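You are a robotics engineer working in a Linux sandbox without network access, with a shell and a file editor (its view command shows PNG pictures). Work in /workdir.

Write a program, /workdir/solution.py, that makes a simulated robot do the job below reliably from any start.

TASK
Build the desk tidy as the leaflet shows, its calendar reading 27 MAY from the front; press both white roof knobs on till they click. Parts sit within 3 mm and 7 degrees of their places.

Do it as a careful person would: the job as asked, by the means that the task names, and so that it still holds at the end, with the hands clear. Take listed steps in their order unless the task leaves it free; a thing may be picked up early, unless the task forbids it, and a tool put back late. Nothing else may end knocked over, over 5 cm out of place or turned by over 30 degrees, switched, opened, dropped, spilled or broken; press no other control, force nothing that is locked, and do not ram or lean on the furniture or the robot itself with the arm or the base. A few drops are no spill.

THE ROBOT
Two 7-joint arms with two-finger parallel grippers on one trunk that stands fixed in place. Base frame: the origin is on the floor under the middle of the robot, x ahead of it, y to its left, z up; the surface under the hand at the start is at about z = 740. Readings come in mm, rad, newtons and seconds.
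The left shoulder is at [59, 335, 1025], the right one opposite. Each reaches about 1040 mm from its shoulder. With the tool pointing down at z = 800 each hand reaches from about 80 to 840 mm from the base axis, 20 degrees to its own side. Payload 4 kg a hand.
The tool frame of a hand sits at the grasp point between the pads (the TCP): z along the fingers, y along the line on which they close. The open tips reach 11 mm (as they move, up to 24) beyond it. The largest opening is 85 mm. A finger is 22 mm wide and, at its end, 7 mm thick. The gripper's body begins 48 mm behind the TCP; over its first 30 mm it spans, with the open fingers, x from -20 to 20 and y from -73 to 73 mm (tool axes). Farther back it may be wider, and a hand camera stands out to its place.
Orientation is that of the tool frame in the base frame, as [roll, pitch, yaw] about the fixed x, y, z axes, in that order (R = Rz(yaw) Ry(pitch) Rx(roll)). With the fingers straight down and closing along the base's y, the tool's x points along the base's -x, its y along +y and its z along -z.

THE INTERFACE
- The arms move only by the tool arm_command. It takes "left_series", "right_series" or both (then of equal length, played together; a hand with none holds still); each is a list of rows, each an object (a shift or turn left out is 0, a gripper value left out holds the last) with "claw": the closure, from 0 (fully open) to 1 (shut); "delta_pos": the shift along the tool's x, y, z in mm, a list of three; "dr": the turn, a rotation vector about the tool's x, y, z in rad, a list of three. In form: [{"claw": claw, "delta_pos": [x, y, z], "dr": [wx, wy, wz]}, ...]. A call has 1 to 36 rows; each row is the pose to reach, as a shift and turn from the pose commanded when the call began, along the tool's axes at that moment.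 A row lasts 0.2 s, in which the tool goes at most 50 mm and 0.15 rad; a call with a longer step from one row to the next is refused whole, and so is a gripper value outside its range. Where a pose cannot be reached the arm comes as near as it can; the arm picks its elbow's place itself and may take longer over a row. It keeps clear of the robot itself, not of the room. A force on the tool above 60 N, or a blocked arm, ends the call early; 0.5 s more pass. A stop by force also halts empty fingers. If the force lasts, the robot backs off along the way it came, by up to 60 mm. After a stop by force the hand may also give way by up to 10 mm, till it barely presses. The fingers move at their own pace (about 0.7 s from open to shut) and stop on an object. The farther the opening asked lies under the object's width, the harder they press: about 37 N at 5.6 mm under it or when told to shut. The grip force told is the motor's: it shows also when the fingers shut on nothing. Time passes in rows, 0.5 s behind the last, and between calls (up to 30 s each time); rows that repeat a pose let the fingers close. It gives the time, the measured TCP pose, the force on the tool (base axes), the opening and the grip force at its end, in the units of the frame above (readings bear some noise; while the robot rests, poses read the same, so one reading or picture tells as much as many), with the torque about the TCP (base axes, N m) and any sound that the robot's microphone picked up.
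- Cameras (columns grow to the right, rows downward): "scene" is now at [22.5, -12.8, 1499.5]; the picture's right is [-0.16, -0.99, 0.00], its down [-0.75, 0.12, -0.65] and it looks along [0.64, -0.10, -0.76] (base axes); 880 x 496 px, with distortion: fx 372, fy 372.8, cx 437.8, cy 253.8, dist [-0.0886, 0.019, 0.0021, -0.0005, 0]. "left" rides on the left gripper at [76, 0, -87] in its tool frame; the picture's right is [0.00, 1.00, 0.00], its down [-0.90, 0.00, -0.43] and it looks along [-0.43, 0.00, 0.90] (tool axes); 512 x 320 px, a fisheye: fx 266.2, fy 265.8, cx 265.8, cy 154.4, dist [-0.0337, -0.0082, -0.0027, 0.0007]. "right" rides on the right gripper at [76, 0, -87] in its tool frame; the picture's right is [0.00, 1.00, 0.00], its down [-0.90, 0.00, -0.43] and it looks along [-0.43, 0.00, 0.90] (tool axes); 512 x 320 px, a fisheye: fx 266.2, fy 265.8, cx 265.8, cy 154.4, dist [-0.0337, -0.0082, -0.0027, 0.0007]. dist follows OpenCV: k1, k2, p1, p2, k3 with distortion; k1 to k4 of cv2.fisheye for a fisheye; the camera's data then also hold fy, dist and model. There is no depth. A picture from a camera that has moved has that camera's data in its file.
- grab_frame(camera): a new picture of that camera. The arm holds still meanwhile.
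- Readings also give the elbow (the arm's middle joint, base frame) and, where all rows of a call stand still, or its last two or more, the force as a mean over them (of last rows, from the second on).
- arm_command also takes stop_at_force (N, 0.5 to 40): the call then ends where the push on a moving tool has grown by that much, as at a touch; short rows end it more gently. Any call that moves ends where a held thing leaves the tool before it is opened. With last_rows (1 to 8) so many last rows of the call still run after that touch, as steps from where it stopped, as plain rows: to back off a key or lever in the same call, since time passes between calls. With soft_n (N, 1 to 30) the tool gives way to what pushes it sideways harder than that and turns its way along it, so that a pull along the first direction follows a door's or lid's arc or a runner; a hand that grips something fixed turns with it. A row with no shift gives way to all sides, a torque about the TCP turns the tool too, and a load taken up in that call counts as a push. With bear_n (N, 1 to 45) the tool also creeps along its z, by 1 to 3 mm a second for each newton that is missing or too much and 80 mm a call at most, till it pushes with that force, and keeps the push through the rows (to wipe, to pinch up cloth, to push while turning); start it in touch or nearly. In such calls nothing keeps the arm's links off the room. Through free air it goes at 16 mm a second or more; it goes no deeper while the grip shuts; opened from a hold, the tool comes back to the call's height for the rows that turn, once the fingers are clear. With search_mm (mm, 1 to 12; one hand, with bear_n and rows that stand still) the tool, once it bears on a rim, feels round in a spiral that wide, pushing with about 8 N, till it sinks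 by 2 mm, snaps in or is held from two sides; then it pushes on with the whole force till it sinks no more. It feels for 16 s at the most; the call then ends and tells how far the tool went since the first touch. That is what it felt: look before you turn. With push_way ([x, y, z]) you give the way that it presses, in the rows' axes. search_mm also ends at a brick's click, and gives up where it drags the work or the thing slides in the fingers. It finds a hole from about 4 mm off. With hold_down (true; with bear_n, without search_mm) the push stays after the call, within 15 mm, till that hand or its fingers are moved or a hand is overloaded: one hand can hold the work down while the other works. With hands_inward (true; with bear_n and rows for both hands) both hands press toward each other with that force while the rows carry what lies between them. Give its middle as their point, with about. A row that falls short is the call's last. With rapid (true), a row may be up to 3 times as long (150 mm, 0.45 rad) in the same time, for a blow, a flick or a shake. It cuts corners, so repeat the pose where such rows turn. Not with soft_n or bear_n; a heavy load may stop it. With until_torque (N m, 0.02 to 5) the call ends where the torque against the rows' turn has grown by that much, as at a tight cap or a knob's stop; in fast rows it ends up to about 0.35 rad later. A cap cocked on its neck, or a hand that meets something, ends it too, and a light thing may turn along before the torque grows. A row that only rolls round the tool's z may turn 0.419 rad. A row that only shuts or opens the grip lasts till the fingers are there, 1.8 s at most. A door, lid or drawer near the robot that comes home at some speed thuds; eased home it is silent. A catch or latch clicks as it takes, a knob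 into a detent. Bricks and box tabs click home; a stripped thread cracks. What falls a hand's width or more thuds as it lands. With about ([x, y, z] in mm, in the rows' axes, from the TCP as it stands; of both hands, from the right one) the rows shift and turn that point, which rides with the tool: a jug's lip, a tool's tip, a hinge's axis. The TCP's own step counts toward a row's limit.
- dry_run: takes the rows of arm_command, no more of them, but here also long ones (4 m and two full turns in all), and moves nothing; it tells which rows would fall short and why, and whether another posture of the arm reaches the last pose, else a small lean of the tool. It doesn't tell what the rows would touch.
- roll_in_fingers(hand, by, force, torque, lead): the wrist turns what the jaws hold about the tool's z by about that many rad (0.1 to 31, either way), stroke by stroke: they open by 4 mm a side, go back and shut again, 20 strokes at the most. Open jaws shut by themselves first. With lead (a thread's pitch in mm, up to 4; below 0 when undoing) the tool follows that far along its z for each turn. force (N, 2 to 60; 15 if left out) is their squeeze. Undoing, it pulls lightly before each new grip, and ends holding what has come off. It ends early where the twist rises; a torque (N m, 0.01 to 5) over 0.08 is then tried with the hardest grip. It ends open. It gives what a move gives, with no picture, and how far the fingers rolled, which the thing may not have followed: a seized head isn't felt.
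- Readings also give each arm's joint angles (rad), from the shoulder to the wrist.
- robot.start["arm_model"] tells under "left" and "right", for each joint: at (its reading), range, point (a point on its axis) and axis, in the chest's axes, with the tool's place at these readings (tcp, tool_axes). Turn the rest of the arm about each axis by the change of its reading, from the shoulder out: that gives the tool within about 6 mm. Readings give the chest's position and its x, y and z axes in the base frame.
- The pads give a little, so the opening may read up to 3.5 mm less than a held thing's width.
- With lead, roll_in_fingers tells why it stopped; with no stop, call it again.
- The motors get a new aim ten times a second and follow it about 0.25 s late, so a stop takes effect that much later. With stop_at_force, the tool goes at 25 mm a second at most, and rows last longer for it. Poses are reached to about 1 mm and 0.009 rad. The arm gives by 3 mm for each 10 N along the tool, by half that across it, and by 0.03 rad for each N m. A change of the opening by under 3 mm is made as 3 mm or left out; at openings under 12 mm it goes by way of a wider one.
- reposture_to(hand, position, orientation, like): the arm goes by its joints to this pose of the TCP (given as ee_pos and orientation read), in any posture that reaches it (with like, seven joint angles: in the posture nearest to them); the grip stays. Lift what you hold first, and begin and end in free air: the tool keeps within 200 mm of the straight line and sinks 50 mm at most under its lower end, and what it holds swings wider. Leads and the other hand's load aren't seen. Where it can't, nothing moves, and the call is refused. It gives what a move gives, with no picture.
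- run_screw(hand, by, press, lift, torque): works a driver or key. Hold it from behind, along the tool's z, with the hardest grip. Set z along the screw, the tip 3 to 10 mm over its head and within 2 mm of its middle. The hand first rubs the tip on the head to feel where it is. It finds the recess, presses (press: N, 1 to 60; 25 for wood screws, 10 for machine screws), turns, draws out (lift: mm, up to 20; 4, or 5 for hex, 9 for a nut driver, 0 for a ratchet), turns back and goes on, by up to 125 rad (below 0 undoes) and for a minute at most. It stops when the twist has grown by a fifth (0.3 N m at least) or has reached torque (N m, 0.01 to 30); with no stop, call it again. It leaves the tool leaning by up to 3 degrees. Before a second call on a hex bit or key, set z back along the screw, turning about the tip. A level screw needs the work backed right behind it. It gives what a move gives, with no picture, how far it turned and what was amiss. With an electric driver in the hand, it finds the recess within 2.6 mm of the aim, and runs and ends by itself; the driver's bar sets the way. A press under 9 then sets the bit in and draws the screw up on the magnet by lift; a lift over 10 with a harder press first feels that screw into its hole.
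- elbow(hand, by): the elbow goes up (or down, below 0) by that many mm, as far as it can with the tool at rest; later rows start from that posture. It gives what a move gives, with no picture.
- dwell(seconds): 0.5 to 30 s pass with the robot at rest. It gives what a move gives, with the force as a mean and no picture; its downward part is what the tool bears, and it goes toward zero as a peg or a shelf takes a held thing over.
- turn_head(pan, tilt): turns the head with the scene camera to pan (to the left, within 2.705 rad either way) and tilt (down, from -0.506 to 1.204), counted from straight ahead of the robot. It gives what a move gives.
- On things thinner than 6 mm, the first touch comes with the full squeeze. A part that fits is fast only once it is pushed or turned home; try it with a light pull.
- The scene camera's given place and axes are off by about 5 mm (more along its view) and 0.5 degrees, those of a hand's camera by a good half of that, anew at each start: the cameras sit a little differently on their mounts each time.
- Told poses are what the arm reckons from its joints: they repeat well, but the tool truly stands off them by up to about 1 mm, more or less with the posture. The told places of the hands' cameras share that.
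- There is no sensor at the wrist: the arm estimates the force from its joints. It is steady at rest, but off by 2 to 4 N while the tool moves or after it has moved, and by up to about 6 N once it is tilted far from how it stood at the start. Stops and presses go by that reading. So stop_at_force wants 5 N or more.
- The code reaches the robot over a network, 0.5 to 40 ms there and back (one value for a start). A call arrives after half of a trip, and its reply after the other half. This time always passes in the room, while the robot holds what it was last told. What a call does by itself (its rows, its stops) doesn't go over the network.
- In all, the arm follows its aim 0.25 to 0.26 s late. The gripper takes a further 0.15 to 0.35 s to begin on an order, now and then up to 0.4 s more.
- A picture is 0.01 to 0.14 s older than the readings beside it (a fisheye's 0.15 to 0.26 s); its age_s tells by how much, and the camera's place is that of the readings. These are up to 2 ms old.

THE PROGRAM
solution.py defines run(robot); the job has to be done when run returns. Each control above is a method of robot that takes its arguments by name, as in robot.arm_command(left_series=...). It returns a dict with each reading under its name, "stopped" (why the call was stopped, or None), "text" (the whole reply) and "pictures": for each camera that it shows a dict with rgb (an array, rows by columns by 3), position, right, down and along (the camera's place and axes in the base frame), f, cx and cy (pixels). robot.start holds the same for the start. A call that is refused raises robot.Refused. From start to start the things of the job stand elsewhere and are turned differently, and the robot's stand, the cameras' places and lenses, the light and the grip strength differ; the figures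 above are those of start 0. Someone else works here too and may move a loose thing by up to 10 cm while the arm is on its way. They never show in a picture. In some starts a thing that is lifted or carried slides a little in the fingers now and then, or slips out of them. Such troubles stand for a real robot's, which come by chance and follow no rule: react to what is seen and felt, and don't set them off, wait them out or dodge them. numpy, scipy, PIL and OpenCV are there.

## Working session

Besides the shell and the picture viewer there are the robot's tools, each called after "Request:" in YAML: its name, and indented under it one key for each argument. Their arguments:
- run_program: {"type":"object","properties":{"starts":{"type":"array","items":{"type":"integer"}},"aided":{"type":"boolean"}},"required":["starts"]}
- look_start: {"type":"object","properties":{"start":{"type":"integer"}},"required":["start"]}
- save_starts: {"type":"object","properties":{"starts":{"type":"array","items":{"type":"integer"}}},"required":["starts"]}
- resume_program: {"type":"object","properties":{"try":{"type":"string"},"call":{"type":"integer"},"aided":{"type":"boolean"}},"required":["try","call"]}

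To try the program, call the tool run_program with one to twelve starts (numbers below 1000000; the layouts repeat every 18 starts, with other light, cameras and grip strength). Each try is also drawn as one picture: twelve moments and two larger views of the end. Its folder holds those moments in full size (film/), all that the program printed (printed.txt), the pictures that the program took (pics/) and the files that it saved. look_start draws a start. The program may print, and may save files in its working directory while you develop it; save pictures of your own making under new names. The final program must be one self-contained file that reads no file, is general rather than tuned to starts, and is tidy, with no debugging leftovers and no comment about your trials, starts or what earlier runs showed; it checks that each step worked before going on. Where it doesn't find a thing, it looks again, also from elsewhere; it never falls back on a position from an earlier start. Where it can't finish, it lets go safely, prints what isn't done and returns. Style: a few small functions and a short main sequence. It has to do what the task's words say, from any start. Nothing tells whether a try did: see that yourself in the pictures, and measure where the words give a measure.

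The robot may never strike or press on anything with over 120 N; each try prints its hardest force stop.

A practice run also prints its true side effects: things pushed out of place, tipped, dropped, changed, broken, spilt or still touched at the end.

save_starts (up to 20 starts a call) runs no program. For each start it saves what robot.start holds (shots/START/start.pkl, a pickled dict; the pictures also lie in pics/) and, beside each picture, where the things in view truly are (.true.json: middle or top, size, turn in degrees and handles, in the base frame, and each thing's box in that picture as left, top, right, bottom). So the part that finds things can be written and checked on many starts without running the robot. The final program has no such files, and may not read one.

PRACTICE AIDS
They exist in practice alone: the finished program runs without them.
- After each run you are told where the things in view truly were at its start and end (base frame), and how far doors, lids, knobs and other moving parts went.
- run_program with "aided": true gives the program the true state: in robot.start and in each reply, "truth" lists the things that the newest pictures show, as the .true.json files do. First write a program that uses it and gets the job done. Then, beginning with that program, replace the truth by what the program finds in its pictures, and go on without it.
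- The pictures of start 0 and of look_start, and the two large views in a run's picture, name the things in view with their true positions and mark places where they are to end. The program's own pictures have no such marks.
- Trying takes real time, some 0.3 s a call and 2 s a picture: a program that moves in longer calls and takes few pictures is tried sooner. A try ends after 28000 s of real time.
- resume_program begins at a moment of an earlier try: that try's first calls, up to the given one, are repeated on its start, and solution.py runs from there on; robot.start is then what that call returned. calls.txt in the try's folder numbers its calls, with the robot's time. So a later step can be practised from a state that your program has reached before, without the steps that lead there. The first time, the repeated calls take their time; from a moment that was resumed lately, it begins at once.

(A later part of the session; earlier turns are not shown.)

```bash
cd /workdir/dev; cat src/20_vision.py
```

```text
# ---------------------------------------------------------------- seeing

# Each colour as log(r / g) and log(b / g) off grey, and its least and greatest brightness over the table's.
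COLOURS = {"table": (-0.13, 0.09, 0.3, 9), "blue": (-0.42, 0.38, 0, 9), "green": (-0.34, -0.38, 0, 9),
           "teal": (-0.76, -0.06, 0, 9), "pink": (0.43, 0.15, 0, 9), "purple": (0.25, 0.5, 0, 9),
           "wood": (0.15, -0.29, 0, 9), "cream": (0.08, -0.2, 0, 9), "yellow": (0.18, -0.75, 0, 9),
           "orange": (0.5, -0.55, 0, 9), "white": (0, -0.02, 0, 9), "paper": (0.02, -0.05, 0.55, 9),
           "dark": (-0.02, 0.03, 0, 0.85)}


class Camera(Body):
    """What a camera's views share: the small error of its mount, and how it shows grey and the table."""

    def __init__(self):
        super().__init__(None, np.eye(4))
        self.grey, self.bright = None, None


def picture_pose(picture):
    u, _, vt = np.linalg.svd(np.c_[picture["right"], picture["down"], picture["along"]])
    return pose(picture["position"], u @ vt)


class View:
    """A picture with the camera's pose and lens, and the robot's hands and their loads that stand in it."""

    def __init__(self, picture, told, camera, hands=(), loads=()):
        self.told, self.camera, self.hands, self.loads = told, camera, hands, loads
        self.focal = np.array([picture["f"], picture.get("fy", picture["f"])])
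        self.centre = np.array([picture["cx"], picture["cy"]])
        self.dist = np.asarray(picture.get("dist", np.zeros(5)), float)
        self.fisheye = picture.get("model") == "fisheye"
        self.rgb = cv2.GaussianBlur(picture["rgb"].astype(np.float32), (0, 0), 0.6)
        self.logs, self.maps = np.log(self.rgb + 4), {}
        self.top = np.log(np.maximum(np.percentile(self.rgb, 99.8, axis=(0, 1)), 0.8 * max(self.rgb.max(), 245)) + 4)
        if camera.grey is None:
            self.balance()

    @property
    def T(self):
        return self.told @ self.camera.T

    @property
    def eye(self):
        return self.T[:3, 3]

    def seen_from(self, frame):
        """The same view with all poses given in another frame, for looking at the hands' loads."""
        view = copy.copy(self)
        view.told, view.loads = inv(frame) @ self.told, ()
        view.hands = [Body(hand.shape, inv(frame) @ hand.T) for hand in self.hands]
        return view

    def lens(self, q):
        """Pixels of points in the camera's own frame."""
        xy, z, k = q[..., :2], q[..., 2:], self.dist
        if self.fisheye:
            r = np.linalg.norm(xy, axis=-1, keepdims=True) + 1e-9
            t = np.minimum(np.arctan2(r, z), 1.4)
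            xy = xy / r * t * np.polyval([*k[3::-1], 1], t * t)
        else:
            xy = np.clip(xy / np.maximum(z, 1e-3), -2, 2)
            r2 = (xy ** 2).sum(-1, keepdims=True)
            xy = xy * (np.polyval([k[4], k[1], k[0], 1], r2) + 2 * xy @ k[[3, 2], None]) + r2 * k[[3, 2]]
        return xy * self.focal + self.centre

    def pixels(self, points):
        return self.lens(put(inv(self.T), points))

    def slope(self, points):
        """Pixels per mm along the base's axes, as (n, 2, 3)."""
        uv = self.pixels(points[..., None, :] + np.r_[AXES, -AXES] / 2)
        return np.swapaxes(uv[..., :3, :] - uv[..., 3:, :], -1, -2)

    def sees(self, points, bodies=()):
        uv = self.pixels(points)
        ok = (uv > 4).all(1) & (uv < np.array(self.rgb.shape[1::-1]) - 5).all(1)
        if self.fisheye:
            ok &= np.linalg.norm(uv - self.centre, axis=1) < 245
        for body in [*self.hands, *self.loads, *bodies]:
            ok[ok] = ~body.hides(points[ok], self.eye)
        return ok

    def sample(self, uv, image=None):
        return cv2.remap(self.rgb if image is None else image, np.ascontiguousarray(uv, np.float32), None,
                         cv2.INTER_LINEAR, borderMode=cv2.BORDER_REPLICATE)

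    def balance(self):
        """Learns the camera's colour cast from the bluer part of the table, where it is not overexposed."""
        spots = np.mgrid[340:800:10, -350:400:10, TABLE_TOP:TABLE_TOP + 1].reshape(3, -1).T
        logs = self.sample(self.pixels(spots[self.sees(spots)])[None], self.logs)[0]
        blue = logs[:, 2] - logs[:, 0]
        self.camera.bright = np.median(logs[blue >= np.percentile(blue, 60)])
        blue[(logs > self.top - 0.05).any(1)] = -9
        table = np.median(logs[blue >= np.percentile(blue, 70)], axis=0)
        self.camera.grey = table[[0, 2]] - table[1] - [-0.15, 0.11]

    def above_surroundings(self, level):
        around = cv2.medianBlur(np.clip(100 * level, 0, 255).astype(np.uint8), 91 if self.fisheye else 21)
        return level - around / np.float32(100)

    @cached_property
    def warmth(self):
        """How much redder and brighter each pixel is than its surroundings; shadows hardly change that."""
        return self.above_surroundings(1.2 * self.logs[..., 0] - self.logs[..., 2])

    def shadowless(self):
        """The same view with its edges taken from the warmth."""
        view = copy.copy(self)
        view.rgb, view.maps = np.dstack([100 + 150 * self.warmth] * 3), {"white": self.likeness("white")}
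        return view

    def likeness(self, colour):
        """For each pixel, how well it shows the colour, from 0 to 1."""
        if colour not in self.maps:
            *hue, least, most = COLOURS[colour]
            tint = np.insert(hue + self.camera.grey, 1, 0)
            top = self.top + (0 if colour in ("wood", "cream") else 9)
            k = (tint - top).argmin()
            hue, seen = (logs[..., [0, 2]] - logs[..., [1]] - self.camera.grey
                         for logs in (np.minimum(self.logs[..., [k]] + tint - tint[k], top), self.logs))
            size = np.linalg.norm(hue, axis=-1, keepdims=True) + 1e-6
            depth = np.clip((seen * hue).sum(-1, keepdims=True) / size ** 2, 0.7, 1.4)
            like = np.exp(-((seen - depth * hue) ** 2 / (0.085 + 0.1 * size) ** 2).sum(-1))
            like *= np.clip((top[k] - self.logs[..., k]) / 0.06, 0, 1)
            light = np.exp(self.logs.mean(-1) - self.camera.bright)
            like *= (light > least) & (light < most)
            if colour == "white":
                like *= np.clip((self.above_surroundings(self.logs[..., 0] - 3.1) - 0.03) / 0.12, 0, 1)
                tint = np.exp(-((seen @ [0.8, 0.6]) / 0.15) ** 2) * np.clip((0.45 - seen @ [0.6, -0.8]) / 0.15, 0, 1)
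                like = np.maximum(like, 0.8 * tint * np.clip((self.warmth - 0.08) / 0.15, 0, 1))
            if colour == "wood" and not self.fisheye:
                lines = cv2.morphologyEx(self.rgb[..., 2], cv2.MORPH_BLACKHAT, np.ones((9, 9))) > 40
                glare = np.clip((self.logs - self.top + 0.06) / 0.04, 0, 1).min(-1)
                like = np.maximum(like, 0.6 * glare * ndimage.maximum_filter(lines, 21))
            self.maps[colour] = like.astype(np.float32)
        return self.maps[colour]

    def cover(self, bodies, rim=0.0, colours=None):
        """The pixels that the bodies cover, or only their boxes of some colours."""
        mask = np.zeros(self.rgb.shape[:2], np.float32)
        for body in bodies:
            for box, colour in zip(body.shape.boxes + np.tile([-rim, rim], 3), body.shape.colours):
                q = put(inv(self.T) @ body.T, np.vstack([p for p, _ in box_lines(box, 50)]))
                q = q[q[:, 2] > 0.2 * np.linalg.norm(q, axis=1)]
                if len(q) and (colours is None or colour in colours):
                    cv2.fillConvexPoly(mask, cv2.convexHull(self.lens(q).round().astype(np.int32)), 1)
        return mask

    def unexplained(self, colour, known):
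        """For each pixel, how well it shows the colour where none of the known bodies accounts for that."""
        alike = [c for c in COLOURS if np.hypot(*np.subtract(COLOURS[c], COLOURS[colour])[:2]) < 0.33]
        covered = self.cover(known, 1.5 if self.fisheye else 5, {*alike} - {"table", "dark"})
        return np.minimum(2 * self.likeness(colour), 1) * (1 - covered) * (1 - self.cover(known, 20, ["paper"]))

    def grain(self, blur):
        """Edge strength and direction about each pixel, as a vector at twice the edge's angle."""
        if blur not in self.maps:
            gx, gy = (cv2.Sobel(self.rgb, cv2.CV_32F, i, 1 - i) / 4 for i in (1, 0))
            twice = np.dstack([(gy * gy - gx * gx).sum(-1), -2 * (gx * gy).sum(-1)])
            floor = (10 + 0.1 * self.rgb.mean(-1, keepdims=True)) ** 2
            twice /= np.linalg.norm(twice, axis=-1, keepdims=True) + floor
            self.maps[blur] = cv2.GaussianBlur(twice, (0, 0), blur)
        return self.maps[blur]

    def edge_points(self, body, bodies):
        """The body's edge points that are in sight, in its own frame."""
        edges = body.shape.outline(put(inv(body.T), self.eye))
        return edges[self.sees(put(body.T, edges[:, :3]), bodies)]

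    def face_points(self, body, bodies):
        """The body's surface points that face the camera in plain sight, and their colours."""
        faces, colours = body.shape.faces
        points, normals = put(body.T, faces[:, :3]), faces[:, 3:] @ body.T[:3, :3].T
        ok = ((self.eye - points) * normals).sum(1) > 0.3 * np.linalg.norm(self.eye - points, axis=1)
        ok[ok] = self.sees(points[ok], bodies)
        return points[ok], colours[ok]

    def traces(self, T, edges):
        """Edge points in the base frame, with their slopes and their directions in the picture."""
        points = put(T, edges[:, :3])
        slope = self.slope(points)
        tangent = np.einsum("nij,nj->ni", slope, edges[:, 3:] @ T[:3, :3].T)
        return points, slope, tangent / (np.linalg.norm(tangent, axis=1, keepdims=True) + 1e-9)

    def nearest_edges(self, uv, tangent, reach):
        """Offsets across each edge point to the likeliest picture edge, and their strength (0 to 1)."""
        t = np.arange(-reach - 1.5, reach + 1.6, 0.5)
        line = uv[:, None] + t[:, None] * (tangent[:, ::-1] * [-1, 1])[:, None]
        profile = sum(self.sample(line + s * tangent[:, None]) for s in (-1.5, -0.5, 0.5, 1.5)) / 4
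        step = np.linalg.norm(profile[:, 3:] - profile[:, :-3], axis=2)
        t = t[1:-2] + 0.25
        a, b, c = step[:, :-2], step[:, 1:-1], step[:, 2:]
        floor = 4 + 0.04 * profile.mean((1, 2))[:, None]
        strength = np.where((b > a) & (b >= c) & (b > floor), b / (b + 3 * floor), 0)
        best = (strength * np.exp(-(t[1:-1] / reach) ** 2)).argmax(1)
        a, b, c, strength = (v[np.arange(len(uv)), best] for v in (a, b, c, strength))
        return t[1:-1][best] + 0.25 * (a - c) / np.minimum(a - 2 * b + c, -1e-6), strength


def motion_terms(across, points, T):
    """Pixels per shift and turn of the frame T, along its own axes."""
    g = across @ T[:3, :3]
    return np.c_[g, np.cross(put(inv(T), points), g)]


def fit(views, bodies, free, others=(), reaches=(5, 4, 3, 2, 1.5, 1.5)):
    """Moves bodies and camera mounts till the models' edges lie on those in the pictures.

    free maps each of them to its leeway (three shifts, three turns); others only hide things.
    Returns for each body which of its edge points in sight lie on a picture edge.
    """
    index = {thing: slice(6 * i, 6 * i + 6) for i, thing in enumerate(free)}
    first = {thing: thing.local for thing in free}
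    prior = 1 / np.concatenate([np.broadcast_to(s, 6) for s in free.values()]) ** 2
    for k, reach in enumerate(reaches):
        if k % 3 == 0:
            shown = {(v, b): v.edge_points(b, [*bodies, *others]) for v in views for b in bodies}
        A, y, strengths, agree = [np.zeros((0, len(prior)))], [[]], [[]], {b: [[]] for b in bodies}
        for (view, body), edges in shown.items():
            if len(edges):
                points, slope, tangent = view.traces(body.T, edges)
                offset, strength = view.nearest_edges(view.pixels(points), tangent, reach)
                across = np.einsum("ni,nij->nj", tangent[:, ::-1] * [-1, 1], slope)
                rows = np.zeros((len(points), len(prior)))
                for thing in {body, body.parent} & set(free):
                    rows[:, index[thing]] = motion_terms(across, points, thing.T)
                if view.camera in free:
                    rows[:, index[view.camera]] = -motion_terms(across, points, view.T)
                A.append(rows), y.append(offset), strengths.append(strength)
                agree[body].append((strength > 0) & (np.abs(offset) < 0.8))
        A, y, strengths = np.vstack(A), np.concatenate(y), np.concatenate(strengths)
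        drift = np.concatenate([twist(inv(first[thing]) @ thing.local) for thing in free])
        step = np.zeros(len(prior))
        for scale in (reach, reach / 2, reach / 4, reach / 4):
            w = 4 * strengths / (1 + ((y - A @ step) / scale) ** 2) ** 2
            step = np.linalg.solve(A.T * w @ A + np.diag(prior), A.T @ (w * y) - prior * drift)
        for thing, i in index.items():
            thing.local = thing.local @ pose(step[i][:3], step[i][3:])
    return [np.concatenate(agree[body]) for body in bodies]


def share(agreements):
    """The share of edge points that lie on a picture edge; a handful of points counts for little."""
    points = np.concatenate(agreements)
    return points.sum() / max(len(points), 12)


def match(view, bodies, shifts=np.zeros((1, 3)), others=(), blur=1.0):
    """How well the bodies, shifted by each of the shifts, agree with the picture's colours and edges."""
    def under(points, slope, image):
        return view.sample(view.pixels(points)[:, None] + np.swapaxes(slope @ shifts.T, 1, 2), image)

    hues, lines = [np.zeros((2, len(shifts)))], [np.zeros((4, len(shifts)))]
    for body in bodies:
        points, colours = view.face_points(body, [*bodies, *others])
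        for colour in set(colours):
            some = points[colours == colour][::1 + len(points) // 100]
            hues.append(under(some, view.slope(some), view.likeness(colour)))
        edges = view.edge_points(body, [*bodies, *others])
        if len(edges):
            points, slope, t = view.traces(body.T, edges[::1 + len(edges) // 120])
            twice = np.c_[t[:, 0] ** 2 - t[:, 1] ** 2, 2 * t[:, 0] * t[:, 1]]
            lines.append(np.maximum(np.einsum("nsk,nk->ns", under(points, slope, view.grain(blur)), twice), 0))
    return np.vstack(hues).mean(0) * np.vstack(lines).mean(0)


def search(view, bodies, starts, span, others=()):
    """Slides the first body, with its children, about each start pose; gives (score, pose), best first."""
    root, kept, found = bodies[0], bodies[0].local, []
    size = max(2 * np.linalg.norm(starts[0][:3, 3] - view.eye) / view.focal[0], span / 8)
    n = int(span / size + 0.01)
    shifts = size * np.mgrid[-n:n + 1, -n:n + 1, 0:1].reshape(3, -1).T
    for T in starts:
        root.T = T
        scores = match(view, bodies, shifts, others, blur=1.0 if span < 8 * size else 2.0)
        found.append((scores.max(), pose(shifts[scores.argmax()]) @ T))
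    root.local = kept
    return sorted(found, key=lambda f: -f[0])


def blobs(view, like, shape, rest, table):
    """Places on the table, as (score, place), where a map of the picture shows a patch like a shape at any heading."""
    cell, corners = 3, put(rest, shape.corners)
    level = corners[:, 2].mean()
    grid = np.moveaxis(np.mgrid[-400:400:cell, -600:600:cell, 0:1][..., 0], 0, -1) + [*table.T[:2, 3], level]
    behind = view.eye + (grid - view.eye) * (view.eye[2] - TABLE_TOP) / (view.eye[2] - level)
    seen = view.sees(grid.reshape(-1, 3)).reshape(grid.shape[:2])
    seen &= (np.abs(put(inv(table.T), behind)[..., :2]) < TABLE.hi[:2] - 12).all(-1)
    flat, best = view.sample(view.pixels(grid), like) * seen, -np.inf
    slant = np.average(grid, (0, 1), flat + 1e-9 * seen + 1e-15) - view.eye
    for turn in np.arange(0, np.pi, np.pi / 18):
        p = put(spin(Z, turn), corners - corners.mean(0))
        p = (p - p[:, 2:] * np.clip(slant / slant[2], -1.5, 1.5))[:, 1::-1] / cell
        half = int(np.abs(p).max()) + 5
        inner = np.zeros((2 * half + 1, 2 * half + 1))
        cv2.fillConvexPoly(inner, cv2.convexHull((p + half).round().astype(np.int32)), 1)
        rim = cv2.dilate(inner, np.ones((7, 7))) - inner
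        best = np.maximum(best, cv2.filter2D(flat, -1, inner / inner.sum() - 0.7 * rim / rim.sum()))
    peaks = np.argwhere((best == cv2.dilate(best, np.ones((13, 13)))) & (best > 0.02))
    return sorted(((best[i, j], grid[i, j]) for i, j in peaks), key=lambda peak: -peak[0])


def evidence(view, shape, table, known):
    """For each of a shape's colours a map: 1 where it shows unexplained, -1 where it lacks and nothing may hide it."""
    standing = [*view.hands, *(body for body in known if body.shape.colours[0] != "dark")]
    over_table, plain = np.pad(view.cover([table], 25)[1:-1, 1:-1], 1), 1 - view.cover(standing)
    return [over_table * (view.unexplained(colour, known) - plain * np.maximum(1 - 2 * view.likeness(colour), 0))
            for colour in np.unique(shape.faces[1])]


def aspect_match(view, maps, grain, shape, poses, near):
    """How much of the maps the shape covers at each pose, and how well its edges run along the picture's."""
    def pixels(points):
        return view.lens(points @ np.swapaxes(M[:, :3, :3], 1, 2) + M[:, None, :3, 3])

    M = inv(view.T) @ poses
    eyes = -np.einsum("nji,nj->ni", M[:, :3, :3], M[:, :3, 3]) - shape.middle
    points, colours, areas, edges = (table[(eyes @ SIGHTS.T).argmax(1)] for table in shape.aspects)
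    uv, nearness = pixels(points), np.minimum(((view.eye - near) ** 2).sum() / (eyes ** 2).sum(1), 1.5)
    score = sum(view.sample(uv, layer) * (colours == i) for i, layer in enumerate(maps)).mean(1) * areas * nearness
    if grain is not None:
        uv = pixels(edges[..., :3])
        twice = np.exp(2j * np.angle((pixels(edges[..., :3] + edges[..., 3:]) - uv) @ [1, 1j]))
        score += 3 * np.maximum((view.sample(uv, grain) @ [1, -1j] * twice).real, 0).mean(1) * np.clip(score, 0, 0.6)
    return score


def jostled(poses, about, shift, angle, random):
    """The poses, each shifted and turned at random about one of its own points."""
    moves, sizes = np.tile(np.eye(4), (len(poses), 1, 1)), random.uniform(0.2, 1, (len(poses), 1))
    moves[:, :3, :3] = Rotation.from_rotvec(random.normal(0, angle, (len(poses), 3)) * sizes).as_matrix()
    moves[:, :3, 3] = random.normal(0, shift, (len(poses), 3)) * sizes
    return poses @ pose(about) @ moves @ pose(-about)


def locate(views, shape, near, table, known):
    """Poses of any tilt near a place in which a shape fills the unexplained patches of its colours, best first."""
    def scores(poses, size):
        each = [aspect_match(view, [cv2.GaussianBlur(layer, (0, 0), 1 + 3 * size) for layer in layers],
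                             view.grain(0.6 + 6 * size) if size < 0.5 else None, shape, poses, near)
                for view, layers in zip(views, maps)]
        lowest = (poses[:, 2, :3] @ shape.box_corners.T).min(1) + poses[:, 2, 3] - TABLE_TOP
        astray = np.maximum(abs(lowest - 52) - 53, np.linalg.norm(poses[:, :3] @ [*shape.middle, 1] - near, axis=1) - 120)
        return (np.mean(each, 0) + np.min(each, 0)) / 2 - 0.05 * np.maximum(astray, 0)

    random, maps = np.random.default_rng(0), [evidence(view, shape, table, known) for view in views]
    poses = jostled(np.tile(pose(near + 15 * Z - shape.middle), (8000, 1, 1)), shape.middle, 45, 9, random)
    poses, angle = poses[np.argsort(-scores(poses, 1))], min(40 / shape.size.max(), 0.7)
    for count, size in (200, 1), (80, 0.5), (40, 0.35), (0, 0.3), (25, 0.2), (15, 0.08):
        poses = poses[:count] if count else np.array([T @ S for T in poses[:8] for S in [np.eye(4), *shape.flips[0]]])
        for _ in range(7):
            tries = np.r_[poses, jostled(np.tile(poses, (15, 1, 1)), shape.middle, 14 * size, angle * size, random)]
            values = scores(tries, size).reshape(16, -1)
            poses = tries.reshape(16, -1, 4, 4)[values.argmax(0), np.arange(len(poses))][np.argsort(-values.max(0))]
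    NOTE("locate", values.max())
    distinct = [T for i, T in enumerate(poses) if all(misfit(T, U) > 8 for U in poses[:i])]
    return distinct[:4] if values.max() > 0.12 else []


def hue_share(views, body, others):
    """How well the body's faces show their colours in the views, from 0 to 1."""
    found = [np.zeros(2)]
    for view in views:
        points, colours = view.face_points(body, [body, *others])
        found += [view.sample(view.pixels(points[colours == c])[None], view.likeness(c))[0] for c in set(colours)]
    return np.concatenate(found).mean()


def legibility(views, body, prints, others):
    """How well the marks on the body's faces agree with the prints, each (pose of the face, bitmap)."""
    total = 0.0
    for view, (face, marks) in itertools.product(views, prints):
        T, (h, w) = body.T @ face, marks.shape
        facing = T[:3, 2] @ unit(view.eye - T[:3, 3])
        row, column = np.mgrid[:h, :w]
        points = put(T, np.dstack([column - (w - 1) / 2, (h - 1) / 2 - row, 0 * row]) / 2)
        if facing > 0.3 and view.sees(points[::h - 1, ::w - 1].reshape(-1, 3), others).all():
            ink = cv2.morphologyEx(view.sample(view.pixels(points), view.logs).mean(-1), cv2.MORPH_BLACKHAT, np.ones((15, 15)))
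            total += facing * (cv2.matchTemplate(ink, marks[2:-2, 2:-2], cv2.TM_CCOEFF_NORMED).max() ** 3 - 0.3)
    return total


def hole_in(views, centre):
    """The direction in which a knob's hole shows as a dark spot; straight down if it does not show."""
    ways = Rotation.from_euler("ZY", np.c_[np.arange(900) * 2.4, np.arccos(np.linspace(-0.7, 1, 900))])
    spots = np.stack([ways.apply(p) for p in [7.3 * Z, *ring(6.9 * Z, Z, 4.5, 8)[:, :3]]], 1)
    total = np.zeros(len(spots))
    for view in views:
        facing = spots @ unit(view.eye - centre) / KNOB.radius
        shade = view.sample(view.pixels(centre + spots), view.logs).mean(-1)
        depth = np.where(facing[:, 1:] > 0.45, shade[:, 1:], 9).min(1) - shade[:, 0]
        total += np.where((facing[:, 0] > 0.4) & view.sees(centre + spots[:, 0]), depth - 0.1, 0)
    NOTE("hole", total.max(), unit(spots[total.argmax(), 0]))
    return unit(spots[total.argmax(), 0]) if total.max() > 0.6 else -Z
```

```bash
cd /workdir/dev; cat src/30_arm.py src/40_desk.py
```

```text
# ---------------------------------------------------------------- the arms

UPPER_ARM, FOREARM, HAND = 420.8, 314.3, 309.5
JOINT_LOW = np.array([-2.9, -1.9, -3.0, 0.16, -1.75, -1.95, -2.8])
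JOINT_HIGH = np.array([2.9, 1.9, 3.0, 2.42, 1.75, 1.95, 2.8])
OPEN = 85
BACK_OFF = 70
LINKS = [Shape([], blunt=[(-50, 50, -50, 50, -40, length + 40, None)]) for length in (UPPER_ARM, FOREARM)]


class Arm:
    """One arm with its gripper and camera."""

    def __init__(self, robot, name):
        self.robot, self.name = robot, name
        self.side = 1 if name == "left" else -1
        self.signs = np.array([-self.side, 1, self.side, 1, self.side, 1, self.side])
        self.shoulder = np.array(robot.start["chest position"]) + [60, 330 * self.side, 0]
        self.rest = aimed([210, 410 * self.side, 1050], -Z, -Y)
        self.clicks = 0
        self.read(robot.start)
        self.aim, self.held, self.span = self.T, None, 0
        self.mount = inv(self.T) @ picture_pose(robot.start["pictures"][name])
        self.camera = Camera()

    def read(self, reply):
        turn = Rotation.from_euler("xyz", reply[self.name + "_orientation"]).as_matrix()
        self.T = pose(reply[self.name + "_ee_pos"], turn)
        self.q = np.array(reply[self.name + "_joint angles"]) * self.signs
        self.width = reply[self.name + "_grip_width"]
        self.force = np.array(reply[self.name + "_contact_force"])
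        self.stop, self.reply = reply.get("stopped"), reply
        self.clicks += any(sound in str(reply.get("heard")) for sound in ("click", "snap"))

    def posture(self, T):
        """Joint angles with the elbow up for one pose or many; NaN where they would near a limit or the head."""
        wrist = T[..., :3, 3] - HAND * T[..., :3, 2]
        d = wrist - self.shoulder
        span = np.linalg.norm(d, axis=-1)
        bend = np.arccos(np.clip((span ** 2 - UPPER_ARM ** 2 - FOREARM ** 2) / (2 * UPPER_ARM * FOREARM), -1, 1))
        lean = np.arccos(d[..., 2] / span) - np.arctan2(FOREARM * np.sin(bend), UPPER_ARM + FOREARM * np.cos(bend))
        swing = np.arctan2(d[..., 1], d[..., 0])
        forearm = Rotation.from_euler("ZY", np.c_[swing.ravel(), np.ravel(lean + bend)]).inv().as_matrix()
        M = forearm.reshape(T[..., :3, :3].shape) @ T[..., :3, :3] * [-1, -1, 1]
        s = np.where(M[..., 0, 2] > 0, 1, -1)
        q = np.stack([swing, lean, 0 * s, bend, np.arctan2(s * M[..., 1, 2], s * M[..., 0, 2]),
                      s * np.arccos(np.clip(M[..., 2, 2], -1, 1)), np.arctan2(s * M[..., 2, 1], -s * M[..., 2, 0])], -1)
        ok = ((q > JOINT_LOW) & (q < JOINT_HIGH)).all(-1) & (np.abs(q[..., 5]) > 0.25)
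        ok &= np.hypot(wrist[..., 0] + 60, wrist[..., 1]) > 140
        return np.where(ok[..., None], q, np.nan)

    def chain(self, q):
        """The poses of the upper arm, the forearm and the tool at joint angles q."""
        upper = pose(self.shoulder) @ spin(Z, q[0]) @ spin(Y, q[1]) @ spin(Z, q[2])
        fore = upper @ pose(Z * UPPER_ARM, Y * q[3])
        return upper, fore, fore @ pose(Z * FOREARM, Z * q[4]) @ spin(Y, q[5]) @ pose(Z * HAND, Z * (q[6] + np.pi))

    def strain(self, T):
        """How awkward poses are for this arm; infinite where they are out of reach."""
        bend, roll, pitch, twirl = np.moveaxis(self.posture(T)[..., 3:], -1, 0)
        over = np.stack([0.3 - bend, 0.6 - bend, bend - 2.1, abs(roll) - 0.6, 0.7 - pitch, pitch - 1.7, abs(twirl) - 1.9], -1)
        return np.nan_to_num(np.maximum(over, 0) @ [20, 4, 3, 1, 2, 4, 1] + 0.1 * abs(twirl), nan=np.inf, posinf=np.inf)

    def detour(self, T):
        """The largest joint turn from here to each pose."""
        return np.nan_to_num(np.abs(self.posture(T) - self.q).max(-1))

    def lifted(self, T, height):
        """The pose raised to a height, and shifted toward the shoulder or away if it must be."""
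        inward = unit((self.shoulder - T[:3, 3]) * [1, 1, 0])
        tries = [pose(inward * d + Z * (height - T[2, 3])) @ T for d in (0, 30, -30, 60, -60, 100, 150)]
        return next((U for U in tries if self.strain(U) < np.inf), T)

    def bodies(self, T, width=None):
        """The hand and what it holds, with the tool at T."""
        hand = Body(gripper(round(self.width if width is None else width)), T)
        return [hand, Body(self.held.shape, T @ self.held.local)] if self.held else [hand]

    def limbs(self, q, width=None):
        """The whole arm at joint angles q."""
        *links, tool = self.chain(q)
        return [*map(Body, LINKS, links), *self.bodies(tool, width)]

    def jump(self, T, q=None, splits=3):
        """Goes by the joints, through free air; a way that the robot refuses is taken in halves."""
        q = self.posture(T) if q is None else q
        try:
            self.read(self.robot.reposture_to(hand=self.name, position=T[:3, 3].tolist(),
                                              orientation=Rotation.from_matrix(T[:3, :3]).as_euler("xyz").tolist(),
                                              like=(q * self.signs).tolist()))
        except self.robot.Refused:
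            if not splits:
                raise Mishap(f"the {self.name} arm finds no way") from None
            half = (self.q + q) / 2
            self.jump(self.chain(half)[2], half, splits - 1)
            return self.jump(T, q, splits - 1)
        self.aim = self.T if self.stop else T
        self.check_hold()
        if self.stop:
            raise Mishap(f"the {self.name} arm was stopped")

    def move(self, *poses, step=30.0, width=None, **options):
        """Goes straight from pose to pose; returns whether the last one was reached without a stop."""
        path = [self.aim]
        for T in poses:
            distance, angle = apart(path[-1], T)
            path += between(path[-1], T, int(max(distance / step, angle / min(0.1, step / 80))) + 1)
        claw = {} if width is None else {"claw": float(np.clip(1 - width / OPEN, 0, 1))}
        for i in range(0, len(path) - 1, 36):
            leg = path[i:i + 37]
            shifts = [twist(inv(self.aim) @ T).tolist() for T in leg[1:]]
            rows = [{"delta_pos": d[:3], "dr": d[3:], **claw} for d in shifts]
            self.read(self.robot.arm_command(**{self.name + "_series": rows}, **options))
            if "out of reach" in self.reply["text"] and misfit(self.T, leg[-1]) > 4:
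                self.stop = self.stop or "out of reach"
            if self.stop:
                line = [T for A, B in zip(leg, leg[1:]) for T in between(A, B, 20)]
                self.aim = min(line, key=lambda T: np.linalg.norm(T[:3] - self.T[:3]))
                self.aim = self.aim if apart(self.aim, self.T)[0] < 3 else self.T
                break
            self.aim = leg[-1]
        self.check_hold()
        return not self.stop

    def feel(self, *poses, force=10):
        """Goes slowly, and stops at a touch."""
        return self.move(*poses, step=2.5, stop_at_force=force)

    def press(self, force):
        """Presses straight down till it bears with a force."""
        self.move(raised(self.aim, -32), step=1.6, stop_at_force=force)

    def check_hold(self):
        """Notices the loss of the held part, which is then looked for under the hand."""
        part = self.held
        if part and ("left the tool" in (self.stop or "") or self.width < max(self.span - 4, 1)):
            self.release()
            part.local, part.lost_at = None, part.middle
            raise Mishap("it slipped out of the fingers")

    def release(self):
        part, self.held = self.held, None
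        part.parent, part.local = None, part.T

    def grip(self, width):
        self.move(self.aim, width=width)


# ---------------------------------------------------------------- the desk: what is where, and moving about

STILL = [0.01] * 3 + [1e-4] * 3
MOUNT = [3, 3, 3, 0.006, 0.006, 0.006]


class Desk:
    """Both arms, and all that is known to stand on the table."""

    def __init__(self, robot):
        self.robot, self.head = robot, Camera()
        self.arms = [Arm(robot, name) for name in HANDS]
        self.table, self.leaflet, self.mat, self.rack, self.stand, self.base = (
            Body(shape) for shape in (TABLE, LEAFLET, MAT, RACK, STAND, BASE))
        self.walls = Body(WALLS, np.eye(4), self.table)
        self.parts = {part.name: part for part in kit()}

    def other(self, arm):
        return self.arms[arm is self.arms[0]]

    @property
    def clicks(self):
        return sum(arm.clicks for arm in self.arms)

    def tidy(self):
        return [self.base, *(part for part in self.parts.values() if part.placed)]

    def things(self, *without):
        """What stands on the table, as far as it has been found."""
        every = [self.leaflet, self.mat, self.rack, self.stand, self.base, *self.parts.values()]
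        without = [*without, *(arm.held for arm in self.arms)]
        return [body for body in every if body.local is not None and body not in without]

    def goal(self, part):
        under = self.parts.get(part.on)
        return (under.T @ inv(under.place) if under else self.base.T) @ part.place

    def floor(self, point):
        """The height of the table, or of the mat on it, under a point."""
        on_mat = self.mat.local is not None and MAT.holds(put(inv(self.mat.T), point) * [1, 1, 0] + Z)
        return TABLE_TOP + MAT.hi[2] * on_mat

    def room(self, bodies, *without, enough=25.0):
        """The least distance from the bodies to anything in the room."""
        fixed = [self.table, self.walls] if self.table.local is not None else []
        return min(body.clearance(self.things(*without) + fixed, enough) for body in bodies)

    def free_space(self, *without):
        """A function that tells how far points on the table are from its edge and from the things on it."""
        cell, corner = 3, self.table.T[:2, 3] - 900
        free = np.zeros((600, 600), np.uint8)
        for body in [self.table, *self.things(*without)]:
            outline = (put(body.T, body.shape.corners)[:, :2] - corner) / cell
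            cv2.fillConvexPoly(free, cv2.convexHull(outline.round().astype(np.int32)), int(body is self.table))
        gaps = cell * cv2.distanceTransform(free, cv2.DIST_L2, 5).T
        return lambda points: gaps[tuple(np.moveaxis((points[..., :2] - corner) / cell + 0.5, -1, 0).astype(int))]

    def headroom(self, shape, T, *without, gap=15.0):
        """How far a shape at T has to rise till it can be carried off."""
        for rise in range(150, -1, -3):
            if self.room([Body(shape, raised(T, rise))], *without, enough=gap) < gap:
                return rise + 3
        return 0

    def lift(self, part):
        """How far a part is to be lifted to be over its neighbours."""
        near = [body for body in self.things(part, self.leaflet) if part.clearance([body], 45) < 45]
        top = max([TABLE_TOP, *(put(body.T, body.shape.corners)[:, 2].max() for body in near)])
        return max(top - put(part.T, part.shape.corners)[:, 2].min() + 15, 35)

    def arm_room(self, arm, q, width=None, enough=25.0):
        """The least room that an arm has at joint angles q; it keeps a wider berth of the other arm."""
        if np.isnan(q).any():
            return -np.inf
        limbs, others = arm.limbs(q, width), self.other(arm).limbs(self.other(arm).q)
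        enough = min(limb.clearance(others, 1.6 * enough) for limb in limbs) / 1.6
        return self.room(limbs[2:], enough=enough)

    def crowds(self, arm, T):
        """Whether an arm with its tool at T comes near the other one at its rest."""
        other = self.other(arm)
        others = other.limbs(other.posture(other.rest))[:3]
        return min(limb.clearance(others, 40) for limb in arm.limbs(np.nan_to_num(arm.posture(T)))) < 40

    def swept_room(self, arm, start, end):
        """The least room along a move by the joints."""
        count = int(np.nan_to_num(np.abs(end - start) @ [25, 25, 10, 20, 12, 12, 6])) + 3
        return min(self.arm_room(arm, q) for q in np.linspace(start, end, count))

    def travel(self, arm, T, width=None):
        """Takes the hand through free air to T, over whatever is in the way; an idle other arm makes way first."""
        if T is not arm.rest:
            self.make_way(arm)
        if width is not None and abs(arm.width - width) > 3:
            arm.grip(width)
        wanted, best = min(self.arm_room(arm, arm.q), self.arm_room(arm, arm.posture(T)), 22) - 4, (-np.inf, [])
        for (inward, back), height in itertools.product(((0, 0), (0, 110), (90, 0)), (0, 860, 910, 960, 1010, 1070)):
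            ends = [U if U is arm.rest else pose(unit((arm.shoulder - U[:3, 3]) * [1, 1, 0]) * inward) @ U @ pose(-Z * back)
                    for U in (arm.aim, T)]
            route = [arm.lifted(U, max(height, U[2, 3])) for U in ends if inward or back or U[2, 3] < height] + [T]
            joints = [arm.q, *map(arm.posture, route)]
            room = min(self.swept_room(arm, *leg) for leg in zip(joints, joints[1:]))
            best = max(best, (room, route), key=lambda b: b[0])
            if room >= wanted:
                break
        NOTE("travel", arm.name, len(best[1]), best[0], wanted) if best[0] < wanted else None
        if best[0] < min(wanted, 3) or not best[1]:
            raise Mishap(f"the {arm.name} arm has no free way")
        for U in best[1]:
            arm.jump(U)

    def park(self, arm):
        if arm.aim is not arm.rest:
            self.travel(arm, arm.rest)
            arm.aim = arm.rest

    def make_way(self, arm):
        if not self.other(arm).held:
            self.park(self.other(arm))

    def viewpoints(self, arm, body, distance, variety=1.0, keep_off=()):
        """Tool poses from which the hand's camera sees a body well, each as unlike those before it as is handy."""
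        self.make_way(arm)
        other = self.other(arm)
        choices = np.array(list(itertools.product((1, 1.15, 1.3, 1.5), range(0, 360, 30), (15, 33, 48, 62), range(0, 360, 20))))
        eyes = np.tile(np.eye(4), (len(choices), 1, 1))
        eyes[:, :3, :3] = Rotation.from_euler("ZYZ", choices[:, [3, 2, 1]] - [0, 180, 0], degrees=True).as_matrix()
        eyes[:, :3, 3] = body.middle - eyes[:, :3, 2] * distance * choices[:, :1]
        shown = np.resize(body.exposure(eyes[:72, :3, 3], [*self.things(body), other.bodies(other.T)[0]]), len(eyes))
        tools = eyes @ inv(arm.mount)
        joints = arm.posture(tools)
        costs = (0.5 * arm.strain(tools) + 0.3 * arm.detour(tools) + 2 * (1 + tools[:, 2, 2])
                 + 4 * choices[:, 0] + abs(choices[:, 2] - 33) / 40 + 8 * (1 - np.minimum(shown, 0.8)) ** 2)
        costs[~(joints[:, 5] > 0.35) | (tools[:, 2, 2] > -0.5) | (shown < 0.1)] = np.inf
        novelty = np.full(len(tools), 1.7)
        while costs.min() < np.inf:
            i = np.argmin(costs - variety * novelty)
            T, costs[i] = tools[i], np.inf
            if arm.bodies(T, OPEN)[0].clearance(keep_off, 35) >= 35 and self.arm_room(arm, joints[i], OPEN, 28) >= 28:
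                yield T
                novelty = np.minimum(novelty, Rotation.from_matrix(T[:3, :3].T @ tools[:, :3, :3]).magnitude())

    def stereo(self, arm, baseline=50):
        """Two pictures: one from here and one from a step aside."""
        views = [self.look(arm)]
        steps = [pose(put(spin(Z, a * DEG), X * baseline) + 10 * Z) @ arm.aim for a in range(0, 360, 45)]
        across = [abs((T[:3, 3] - arm.aim[:3, 3]) @ arm.aim[:3, 1]) / baseline for T in steps]
        costs = [arm.strain(T) - self.arm_room(arm, arm.posture(T)) / 2 - 3 * a for T, a in zip(steps, across)]
        if min(costs) < 0:
            arm.move(steps[np.argmin(costs)])
            views.append(self.look(arm))
        return views

    def look(self, arm):
        """A picture from a hand's camera."""
        arm.read(self.robot.dwell(seconds=0.5))
        self.other(arm).read(arm.reply)
        for each in self.arms:
            each.check_hold()
        picture = self.robot.grab_frame(camera=arm.name)["pictures"][arm.name]
        hands = [Body(gripper(round(a.width), 1), a.T) for a in self.arms]
        loads = [Body(a.held.shape, a.held.T) for a in self.arms if a.held]
        return View(picture, arm.T @ arm.mount, arm.camera, hands, loads)
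```

```bash
cd /workdir/dev; cat src/50_find.py
```

```text
# ---------------------------------------------------------------- finding things

def spot(desk, view, bodies, rest, headings, count=3, span=16, outline=None):
    """Likely poses for a body and its children anywhere on the table, as (score, pose), best first."""
    outline, known, found = outline or bodies[0].shape, desk.things(*bodies), []
    covered = np.maximum(view.cover([body for body in known if body is not desk.mat], 4),
                         view.cover(known, 15, ["paper"]))
    like = np.max([view.likeness(c) for c in set(outline.colours) - {None}], axis=0) * (1 - covered)
    rest = pose(-put(rest, outline.middle) * [1, 1, 0]) @ rest
    for _, place in blobs(view, like, outline, raised(rest, TABLE_TOP + 3), desk.table)[:count]:
        starts = [pose([*place[:2], desk.floor(place)], Z * a * DEG) @ rest for a in headings]
        score, T = search(view, bodies, starts, span, known)[0]
        if not any(body.is_near(put(T, bodies[0].shape.middle), 4) for body in known if body is not desk.mat):
            found.append((score, T))
    return sorted(found, key=lambda f: -f[0])


def polish(desk, view, bodies, T):
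    """Sets a body that stands level to the pose near T that suits one view best."""
    root, others = bodies[0], desk.things(*bodies)
    root.T = search(view, bodies, [turned(T, a * DEG) for a in (-4, -2, 0, 2, 4)], 12, others)[0][1]
    pivot = Body(None, pose(root.T[:3, 3]))
    models = [Body(body.shape, inv(pivot.T) @ body.T, pivot) for body in bodies]
    fit([view], models, {pivot: [5, 5, 0.1, 1e-4, 1e-4, 0.05]}, others, (3, 2, 1.5))
    root.T = models[0].T


def overview(desk, pan=-0.05):
    """A picture of the whole table from the head, with the arms out of the way."""
    for arm in desk.arms:
        desk.park(arm)
    desk.robot.turn_head(pan=pan, tilt=0.9)
    picture = desk.robot.grab_frame(camera="scene")["pictures"]["scene"]
    desk.head_turn = picture_pose(picture)[:3, :3]
    return View(picture, picture_pose(picture), desk.head, [arm.bodies(arm.T)[0] for arm in desk.arms])


def find_leaflet(desk, view):
    """Finds the leaflet that leans at the back, in a copy of the view that is rid of the fine print."""
    plain, leaflet, results = copy.copy(view), desk.leaflet, []
    plain.rgb = cv2.morphologyEx(view.rgb, cv2.MORPH_CLOSE, np.ones((13, 13)))
    plain.logs, plain.maps, others = np.log(plain.rgb + 4), {}, desk.things(leaflet)
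    for x, y in itertools.product((160, 200), (-30, 50, 130)):
        starts = [desk.table.T @ pose([x, y, 0], Z * a * DEG) @ spin(Y, 29.5 * DEG) for a in range(-9, 10, 3)]
        leaflet.T = search(plain, [leaflet], starts, 40, others)[0][1]
        edges = fit([plain], [leaflet], {leaflet: [8, 8, 0.1, 0.003, 0.01, 0.05]}, others, (6, 4, 2, 1.5))
        results.append((share(edges), leaflet.T))
    leaflet.T = max(results, key=lambda r: r[0])[1]


def find_furniture(desk, view):
    """Finds the table, the mat, the rack, the base, the back wall and the leaflet; tells whether all were seen."""
    table, rack, wall = desk.table, desk.rack, desk.parts["back wall"]
    table.T = search(view, [table], [pose([x, y, TABLE_TOP]) for x in (570, 650, 730) for y in (-80, 0, 80)], 44)[0][1]
    fit([view], [table], {table: [20, 20, 0.1, 1e-4, 1e-4, 0.01], desk.head: [4, 4, 6, 0.008, 0.008, 0.008]})
    racked = [Body(desk.parts[name].shape, T, rack) for name, T in RACKED.items()]
    load = Shape([(-120, 110, -92, 38, 0, 70, colour) for colour in ("teal", "purple", "yellow", "pink")])
    for bodies, height, headings, outline in (([desk.mat], 0, range(-12, 13, 3), None),
                                              ([rack, *racked], 12, range(-135, -44, 5), load),
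                                              ([wall, Body(STAND, np.eye(4), wall)], 12, range(-130, -50, 4), None),
                                              ([desk.base], 13, range(0, 180, 4), None)):
        found = spot(desk, view, bodies, pose(Z * height), headings, 2, 30, outline)
        if not found or found[0][0] < 0.03:
            return False
        polish(desk, view, bodies, found[0][1])
        for name, body in zip(RACKED, racked * (bodies[0] is rack)):
            desk.parts[name].T = desk.parts[name].home = body.T
    desk.stand.T = wall.home = wall.T
    find_leaflet(desk, view)
    return True


def headings_for(shape):
    return [0] if shape is KNOB else range(0, 90 if np.ptp(shape.size) == 0 else 360, 10)


def survey(desk):
    """Finds everything roughly with the head's camera."""
    for pan in (-0.05, 0.15, -0.25):
        view = overview(desk, pan)
        if find_furniture(desk, view):
            return find_loose(desk, view)
    raise Trouble("the kit is not in sight")


def find_loose(desk, view):
    """Finds the parts that lie about, plain colours before those that could be mistaken."""
    loose = [part for part in desk.parts.values() if part.home is None and not part.placed]
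    for part in loose:
        part.local = None
    for part in sorted(loose, key=lambda p: (p.shape.colours[-1] not in ("pink", "green", "blue"), -p.shape.size[:2].prod())):
        found = spot(desk, view, [part], part.shape.rests[0], headings_for(part.shape), 4)
        if found and found[0][0] > 0.02:
            polish(desk, view, [part], found[0][1])


Fitted = namedtuple("Fitted", "edges least count hue T")


def refine(views, shape, T, pivot, leeway, others=()):
    """Fits a shape to the views from pose T, moving it about a pivot; gives its mean and least share of edges."""
    pivot = Body(None, pivot)
    model = Body(shape, inv(pivot.T) @ T, pivot)
    leeway = leeway[:3] + [1e-4] * 3 if shape is KNOB else leeway
    fit(views, [model], {pivot: leeway}, others, (6, 5, 4, 3, 2, 2, 1.5, 1.5))
    points = [fit([view], [model], {pivot: STILL}, others, (1.5,)) for view in views]
    shares, count = [share(p) for p in points], sum(len(p[0]) for p in points)
    return Fitted(np.mean(shares), min(shares), count, hue_share(views, model, others), model.T)


def bedded(desk, shape, T):
    """The pose nearest to T in which a shape lies flat on the table or the mat."""
    rest, middle = max(shape.rests, key=lambda R: R[2, :3] @ T[2, :3]), put(T, shape.middle)
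    M = T @ inv(rest)
    flat = spin(Z, np.arctan2(M[1, 0] - M[0, 1], M[0, 0] + M[1, 1])) @ rest
    return pose([*(middle - put(flat, shape.middle))[:2], desk.floor(middle)]) @ flat


def settle(desk, views, part, guesses):
    """Fits a part to the views from each guess, resting firmly if it may; keeps the best pose if it is a good one."""
    def fits(T):
        racked, found = part.is_racked(T), []
        firm, lean = (raised(T, part.home[2, 3] - T[2, 3]), 0.04) if racked else (bedded(desk, shape, T), 0.001)
        for U, leeway, bonus in (T, [5, 5, 5, 0.04, 0.04, 0.1], 0), (firm, [5, 5, 0.1, lean, lean, 0.1], 0.08 + 0.1 * (shape is KNOB)):
            if misfit(U, T) < 20:
                result = refine(views, shape, U, pose(put(U, shape.middle)), leeway, desk.things(part))
                sound = put(result.T, shape.box_corners)[:, 2].min() > TABLE_TOP - 2.5
                found.append((sound * (result.edges + bonus) * result.count ** 0.4 * (result.hue + 0.6), result))
        return found

    shape, by_merit = part.shape, lambda pair: pair[0]
    if shape is KNOB:
        views, guesses = [view.shadowless() for view in views], [pose(T[:3, 3], Z * heading(T)) for T in guesses]
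    best = max((pair for T in guesses for pair in fits(T)), key=by_merit)
    if 0.35 * (shape is not KNOB) < best[1].edges < 0.8:
        best = max([best, *(pair for kick in np.r_[AXES, -AXES] for pair in fits(best[1].T @ pose(4 * kick)))], key=by_merit)
    if best[1].edges > 0.35 and not part.is_racked(best[1].T):
        best = max([best, *(pair for S in shape.flips[0] for pair in fits(best[1].T @ S))], key=by_merit)
    merit, (edges, least, _, hue, T) = best
    NOTE("settle", part.name, edges, least, hue, put(T, shape.middle), T[2, :3])
    if not merit or least < 0.25 or edges + np.clip(2 * hue, 0.35 * (shape in (DRAWER, SHELF, ROOF)), 0.5) < 1.05:
        return False
    twins = [T, *(T @ S for S in shape.flips[1] if not part.prints)]
    part.parent, part.local = None, max(twins, key=lambda U: U[2, 2] > -0.1)
    return True


def read_prints(desk, views, part):
    """Turns a bar's or a cube's pose to the one that its printed faces show, if they are clear; tells if they are."""
    ways = CUBE_WAYS if np.ptp(part.shape.size) == 0 else BAR_WAYS
    scores = [legibility(views, Body(part.shape, part.T @ S), part.prints, desk.things(part)) for S in ways]
    second, best = np.sort(scores)[-2:]
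    NOTE("prints", part.name, best, second, np.argmax(scores))
    if best < max(second + 0.25, 0.3):
        return False
    part.T = part.T @ ways[np.argmax(scores)]
    return True


def recognise(desk, views, part):
    """Measures a part that is in the views near where it is believed to be."""
    wobble = [0] if part.shape is KNOB else range(-6, 7, 3) if part.racked else range(-18, 19, 6)
    flips = [S for S in part.shape.flips[0] if S[2, 2] > 0 and not part.racked]
    starts = [turned(part.T @ S, a * DEG, part.shape.middle) for S in [np.eye(4), *flips] for a in wobble]
    return settle(desk, views, part, [search(view, [part], starts, 24, desk.things(part))[0][1] for view in views[:2]])


def handiest(desk, point):
    """The arm to look at a point with."""
    return min(desk.arms, key=lambda arm: np.linalg.norm((point - arm.shoulder)[:2]) + 80 * (arm.aim is arm.rest))


def looks_at(desk, arm, body, distance, variety=1.0):
    """Takes the hand to one viewpoint of a body after another, passing over those that it cannot get to."""
    for T in itertools.islice(desk.viewpoints(arm, body, distance, variety), 7):
        try:
            desk.travel(arm, T, OPEN)
            yield T
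        except Mishap as why:
            NOTE("viewpoint", why)


def views_of(desk, point, distance, count):
    """Pictures of a point from well different sides."""
    arm = handiest(desk, point)
    for _ in itertools.islice(looks_at(desk, arm, Body(KNOB, pose(point)), distance, 1.5), count):
        yield desk.look(arm)


def lookouts(desk, near):
    """Ever wider views of the table: about a point, from the head, then all over with the hands."""
    if near is not None:
        yield from views_of(desk, np.r_[near[:2], TABLE_TOP + 30], 290, 2)
    yield overview(desk)
    for y, x in itertools.product((-450, -230, 0, 230, 450), (-280, -70, 140)):
        yield from views_of(desk, put(desk.table.T, [x, y, 30]), 300, 1)


def sightings(desk, part, views):
    """Places where something like a missing part shows: the plain ones as they are seen, the faint ones last."""
    def likelihood(place):
        return 1 if part.lost_at is None else 1 + np.exp(-((place - part.lost_at)[:2] ** 2).sum() / 130 ** 2)

    shape, faint, tried = part.shape, [], []
    for view in itertools.chain(views, lookouts(desk, part.lost_at), [None]):
        peaks = sorted(faint, key=lambda peak: -peak[0])[:12]
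        if view:
            like = np.max([view.unexplained(c, desk.things(part)) for c in set(shape.faces[1])], axis=0)
            peaks = blobs(view, like, shape, raised(shape.rests[0], TABLE_TOP + 3), desk.table)
            peaks = sorted(((score * likelihood(place), place) for score, place in peaks), key=lambda peak: -peak[0])[:3]
            NOTE("blobs", *[(s, int(p[0]), int(p[1])) for s, p in peaks])
            faint, peaks = faint + peaks, [peak for peak in peaks if peak[0] > 0.3]
        for _, place in peaks:
            if sum(np.linalg.norm(place - other) < 30 for other in tried) < 1 + (view is None):
                tried.append(place)
                yield place


def rummage(desk, part, views):
    """Looks for a part that is not where it was, and measures it however it lies; gives the views of it."""
    part.parent, part.local = None, None
    for place in sightings(desk, part, views):
        views = []
        for view in views_of(desk, place + 15 * Z, 170 + min(part.shape.size.max(), 140) / 1.5, 4):
            views.append(view)
            guesses = locate(views, part.shape, place, desk.table, desk.things(part))
            if not guesses:
                break
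            if len(views) > 2 and settle(desk, views, part, guesses):
                return views
    raise Trouble(f"the {part.name} is not to be found")


def find(desk, part):
    """Measures where and how a part lies, looking further afield if need be; gives the views of it."""
    views, seen = [], False
    if part.local is not None:
        arm, part.lost_at = handiest(desk, part.middle), part.middle
        for _ in itertools.islice(looks_at(desk, arm, part, 160 + part.shape.size.max() / 2), 2):
            views = desk.stereo(arm) + views
            seen = recognise(desk, views, part)
            if seen or hue_share(views, part, desk.things(part)) < 0.1:
                break
    views = views if seen else rummage(desk, part, views[:1])
    more = views_of(desk, part.middle, 170, 4)
    while part.prints and not read_prints(desk, views, part):
        views = [next(more, None), *views]
        if not views[0]:
            raise Mishap("its faces cannot be read")
    return views


def measure_tidy(desk, views, camera=None):
    """Fits the base and the parts in it to the views; gives the share of their edges that agree."""
    tidy = desk.tidy()
    for part in tidy[1:]:
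        part.local = part.seat
    free = {desk.base: [4, 4, 0.5, 0.002, 0.002, 0.04], **({camera: MOUNT} if camera else {})}
    others = desk.things(*tidy)
    fit(views, tidy, free, others, (10, 8, 6, 5, 4, 3) if camera else (5, 4, 3))
    edges = fit(views, tidy, {**free, **{part: [0.15] * 3 + [0.003] * 3 for part in tidy[1:]}}, others, (2, 1.5, 1.5))
    NOTE("tidy", share(edges), np.round([share([e]) for e in edges], 1), desk.base.T[:3, 3], heading(desk.base.T) / DEG)
    return share(edges)


def find_tidy(desk, views, camera=None):
    """Like measure_tidy, after a search round the believed pose; the bare base may also lie the other way round."""
    tidy, results = desk.tidy(), []
    T, mount = desk.base.T, views[0].camera.local
    for flip in (0, 180) if len(tidy) == 1 else (0,):
        views[0].camera.local = mount
        starts = [turned(T, (flip + a) * DEG) for a in range(-6, 7, 2)]
        desk.base.T = search(views[0], tidy, starts, 24, desk.things(*tidy))[0][1]
        results.append((measure_tidy(desk, views, camera), desk.base.T, views[0].camera.local))
    edges, desk.base.T, views[0].camera.local = max(results, key=lambda r: r[0])
    return edges > 0.5


def calibrate(desk, arm):
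    """Measures the base, and how a hand's camera sits on its mount, from several views."""
    for _ in range(3):
        views, places = [], itertools.islice(desk.viewpoints(arm, desk.base, 240, 4), 5)
        for T in sorted(places, key=lambda T: arm.posture(T)[6]):
            desk.travel(arm, T, OPEN)
            views.append(desk.look(arm))
        if len(views) > 2 and find_tidy(desk, views, arm.camera):
            return NOTE("mount", arm.name, len(views), twist(arm.camera.T) / [1, 1, 1, DEG, DEG, DEG])
        arm.camera.local = np.eye(4)
        spot_tidy(desk)
    raise Trouble("the base is not to be found")


def correct_survey(desk, shift):
    """Shifts all that only the head's camera has seen by the error that it made on the base."""
    if np.linalg.norm(shift) < 25:
        desk.head.local = desk.head.local @ pose(shift @ desk.head_turn)
        for body in [desk.table, *desk.things(desk.base)]:
            body.T = pose(shift) @ body.T


def check_tidy(desk, views):
    """Measures the tidy in the views, or else finds out where it has gone."""
    before = desk.base.T
    if measure_tidy(desk, views) < 0.5 and not find_tidy(desk, views):
        desk.base.T = before
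        spot_tidy(desk)
        raise Mishap("the tidy is no longer where it was")


def spot_tidy(desk):
    """Finds the tidy anew, roughly, with the head's camera."""
    view, tidy = overview(desk), desk.tidy()
    starts = [pose([x, y, 0]) @ turned(desk.base.T, a * DEG)
              for x in (-70, 0, 70) for y in (-70, 0, 70) for a in range(-40, 41, 8)]
    polish(desk, view, tidy, search(view, tidy, starts, 36, desk.things(*tidy))[0][1])
```

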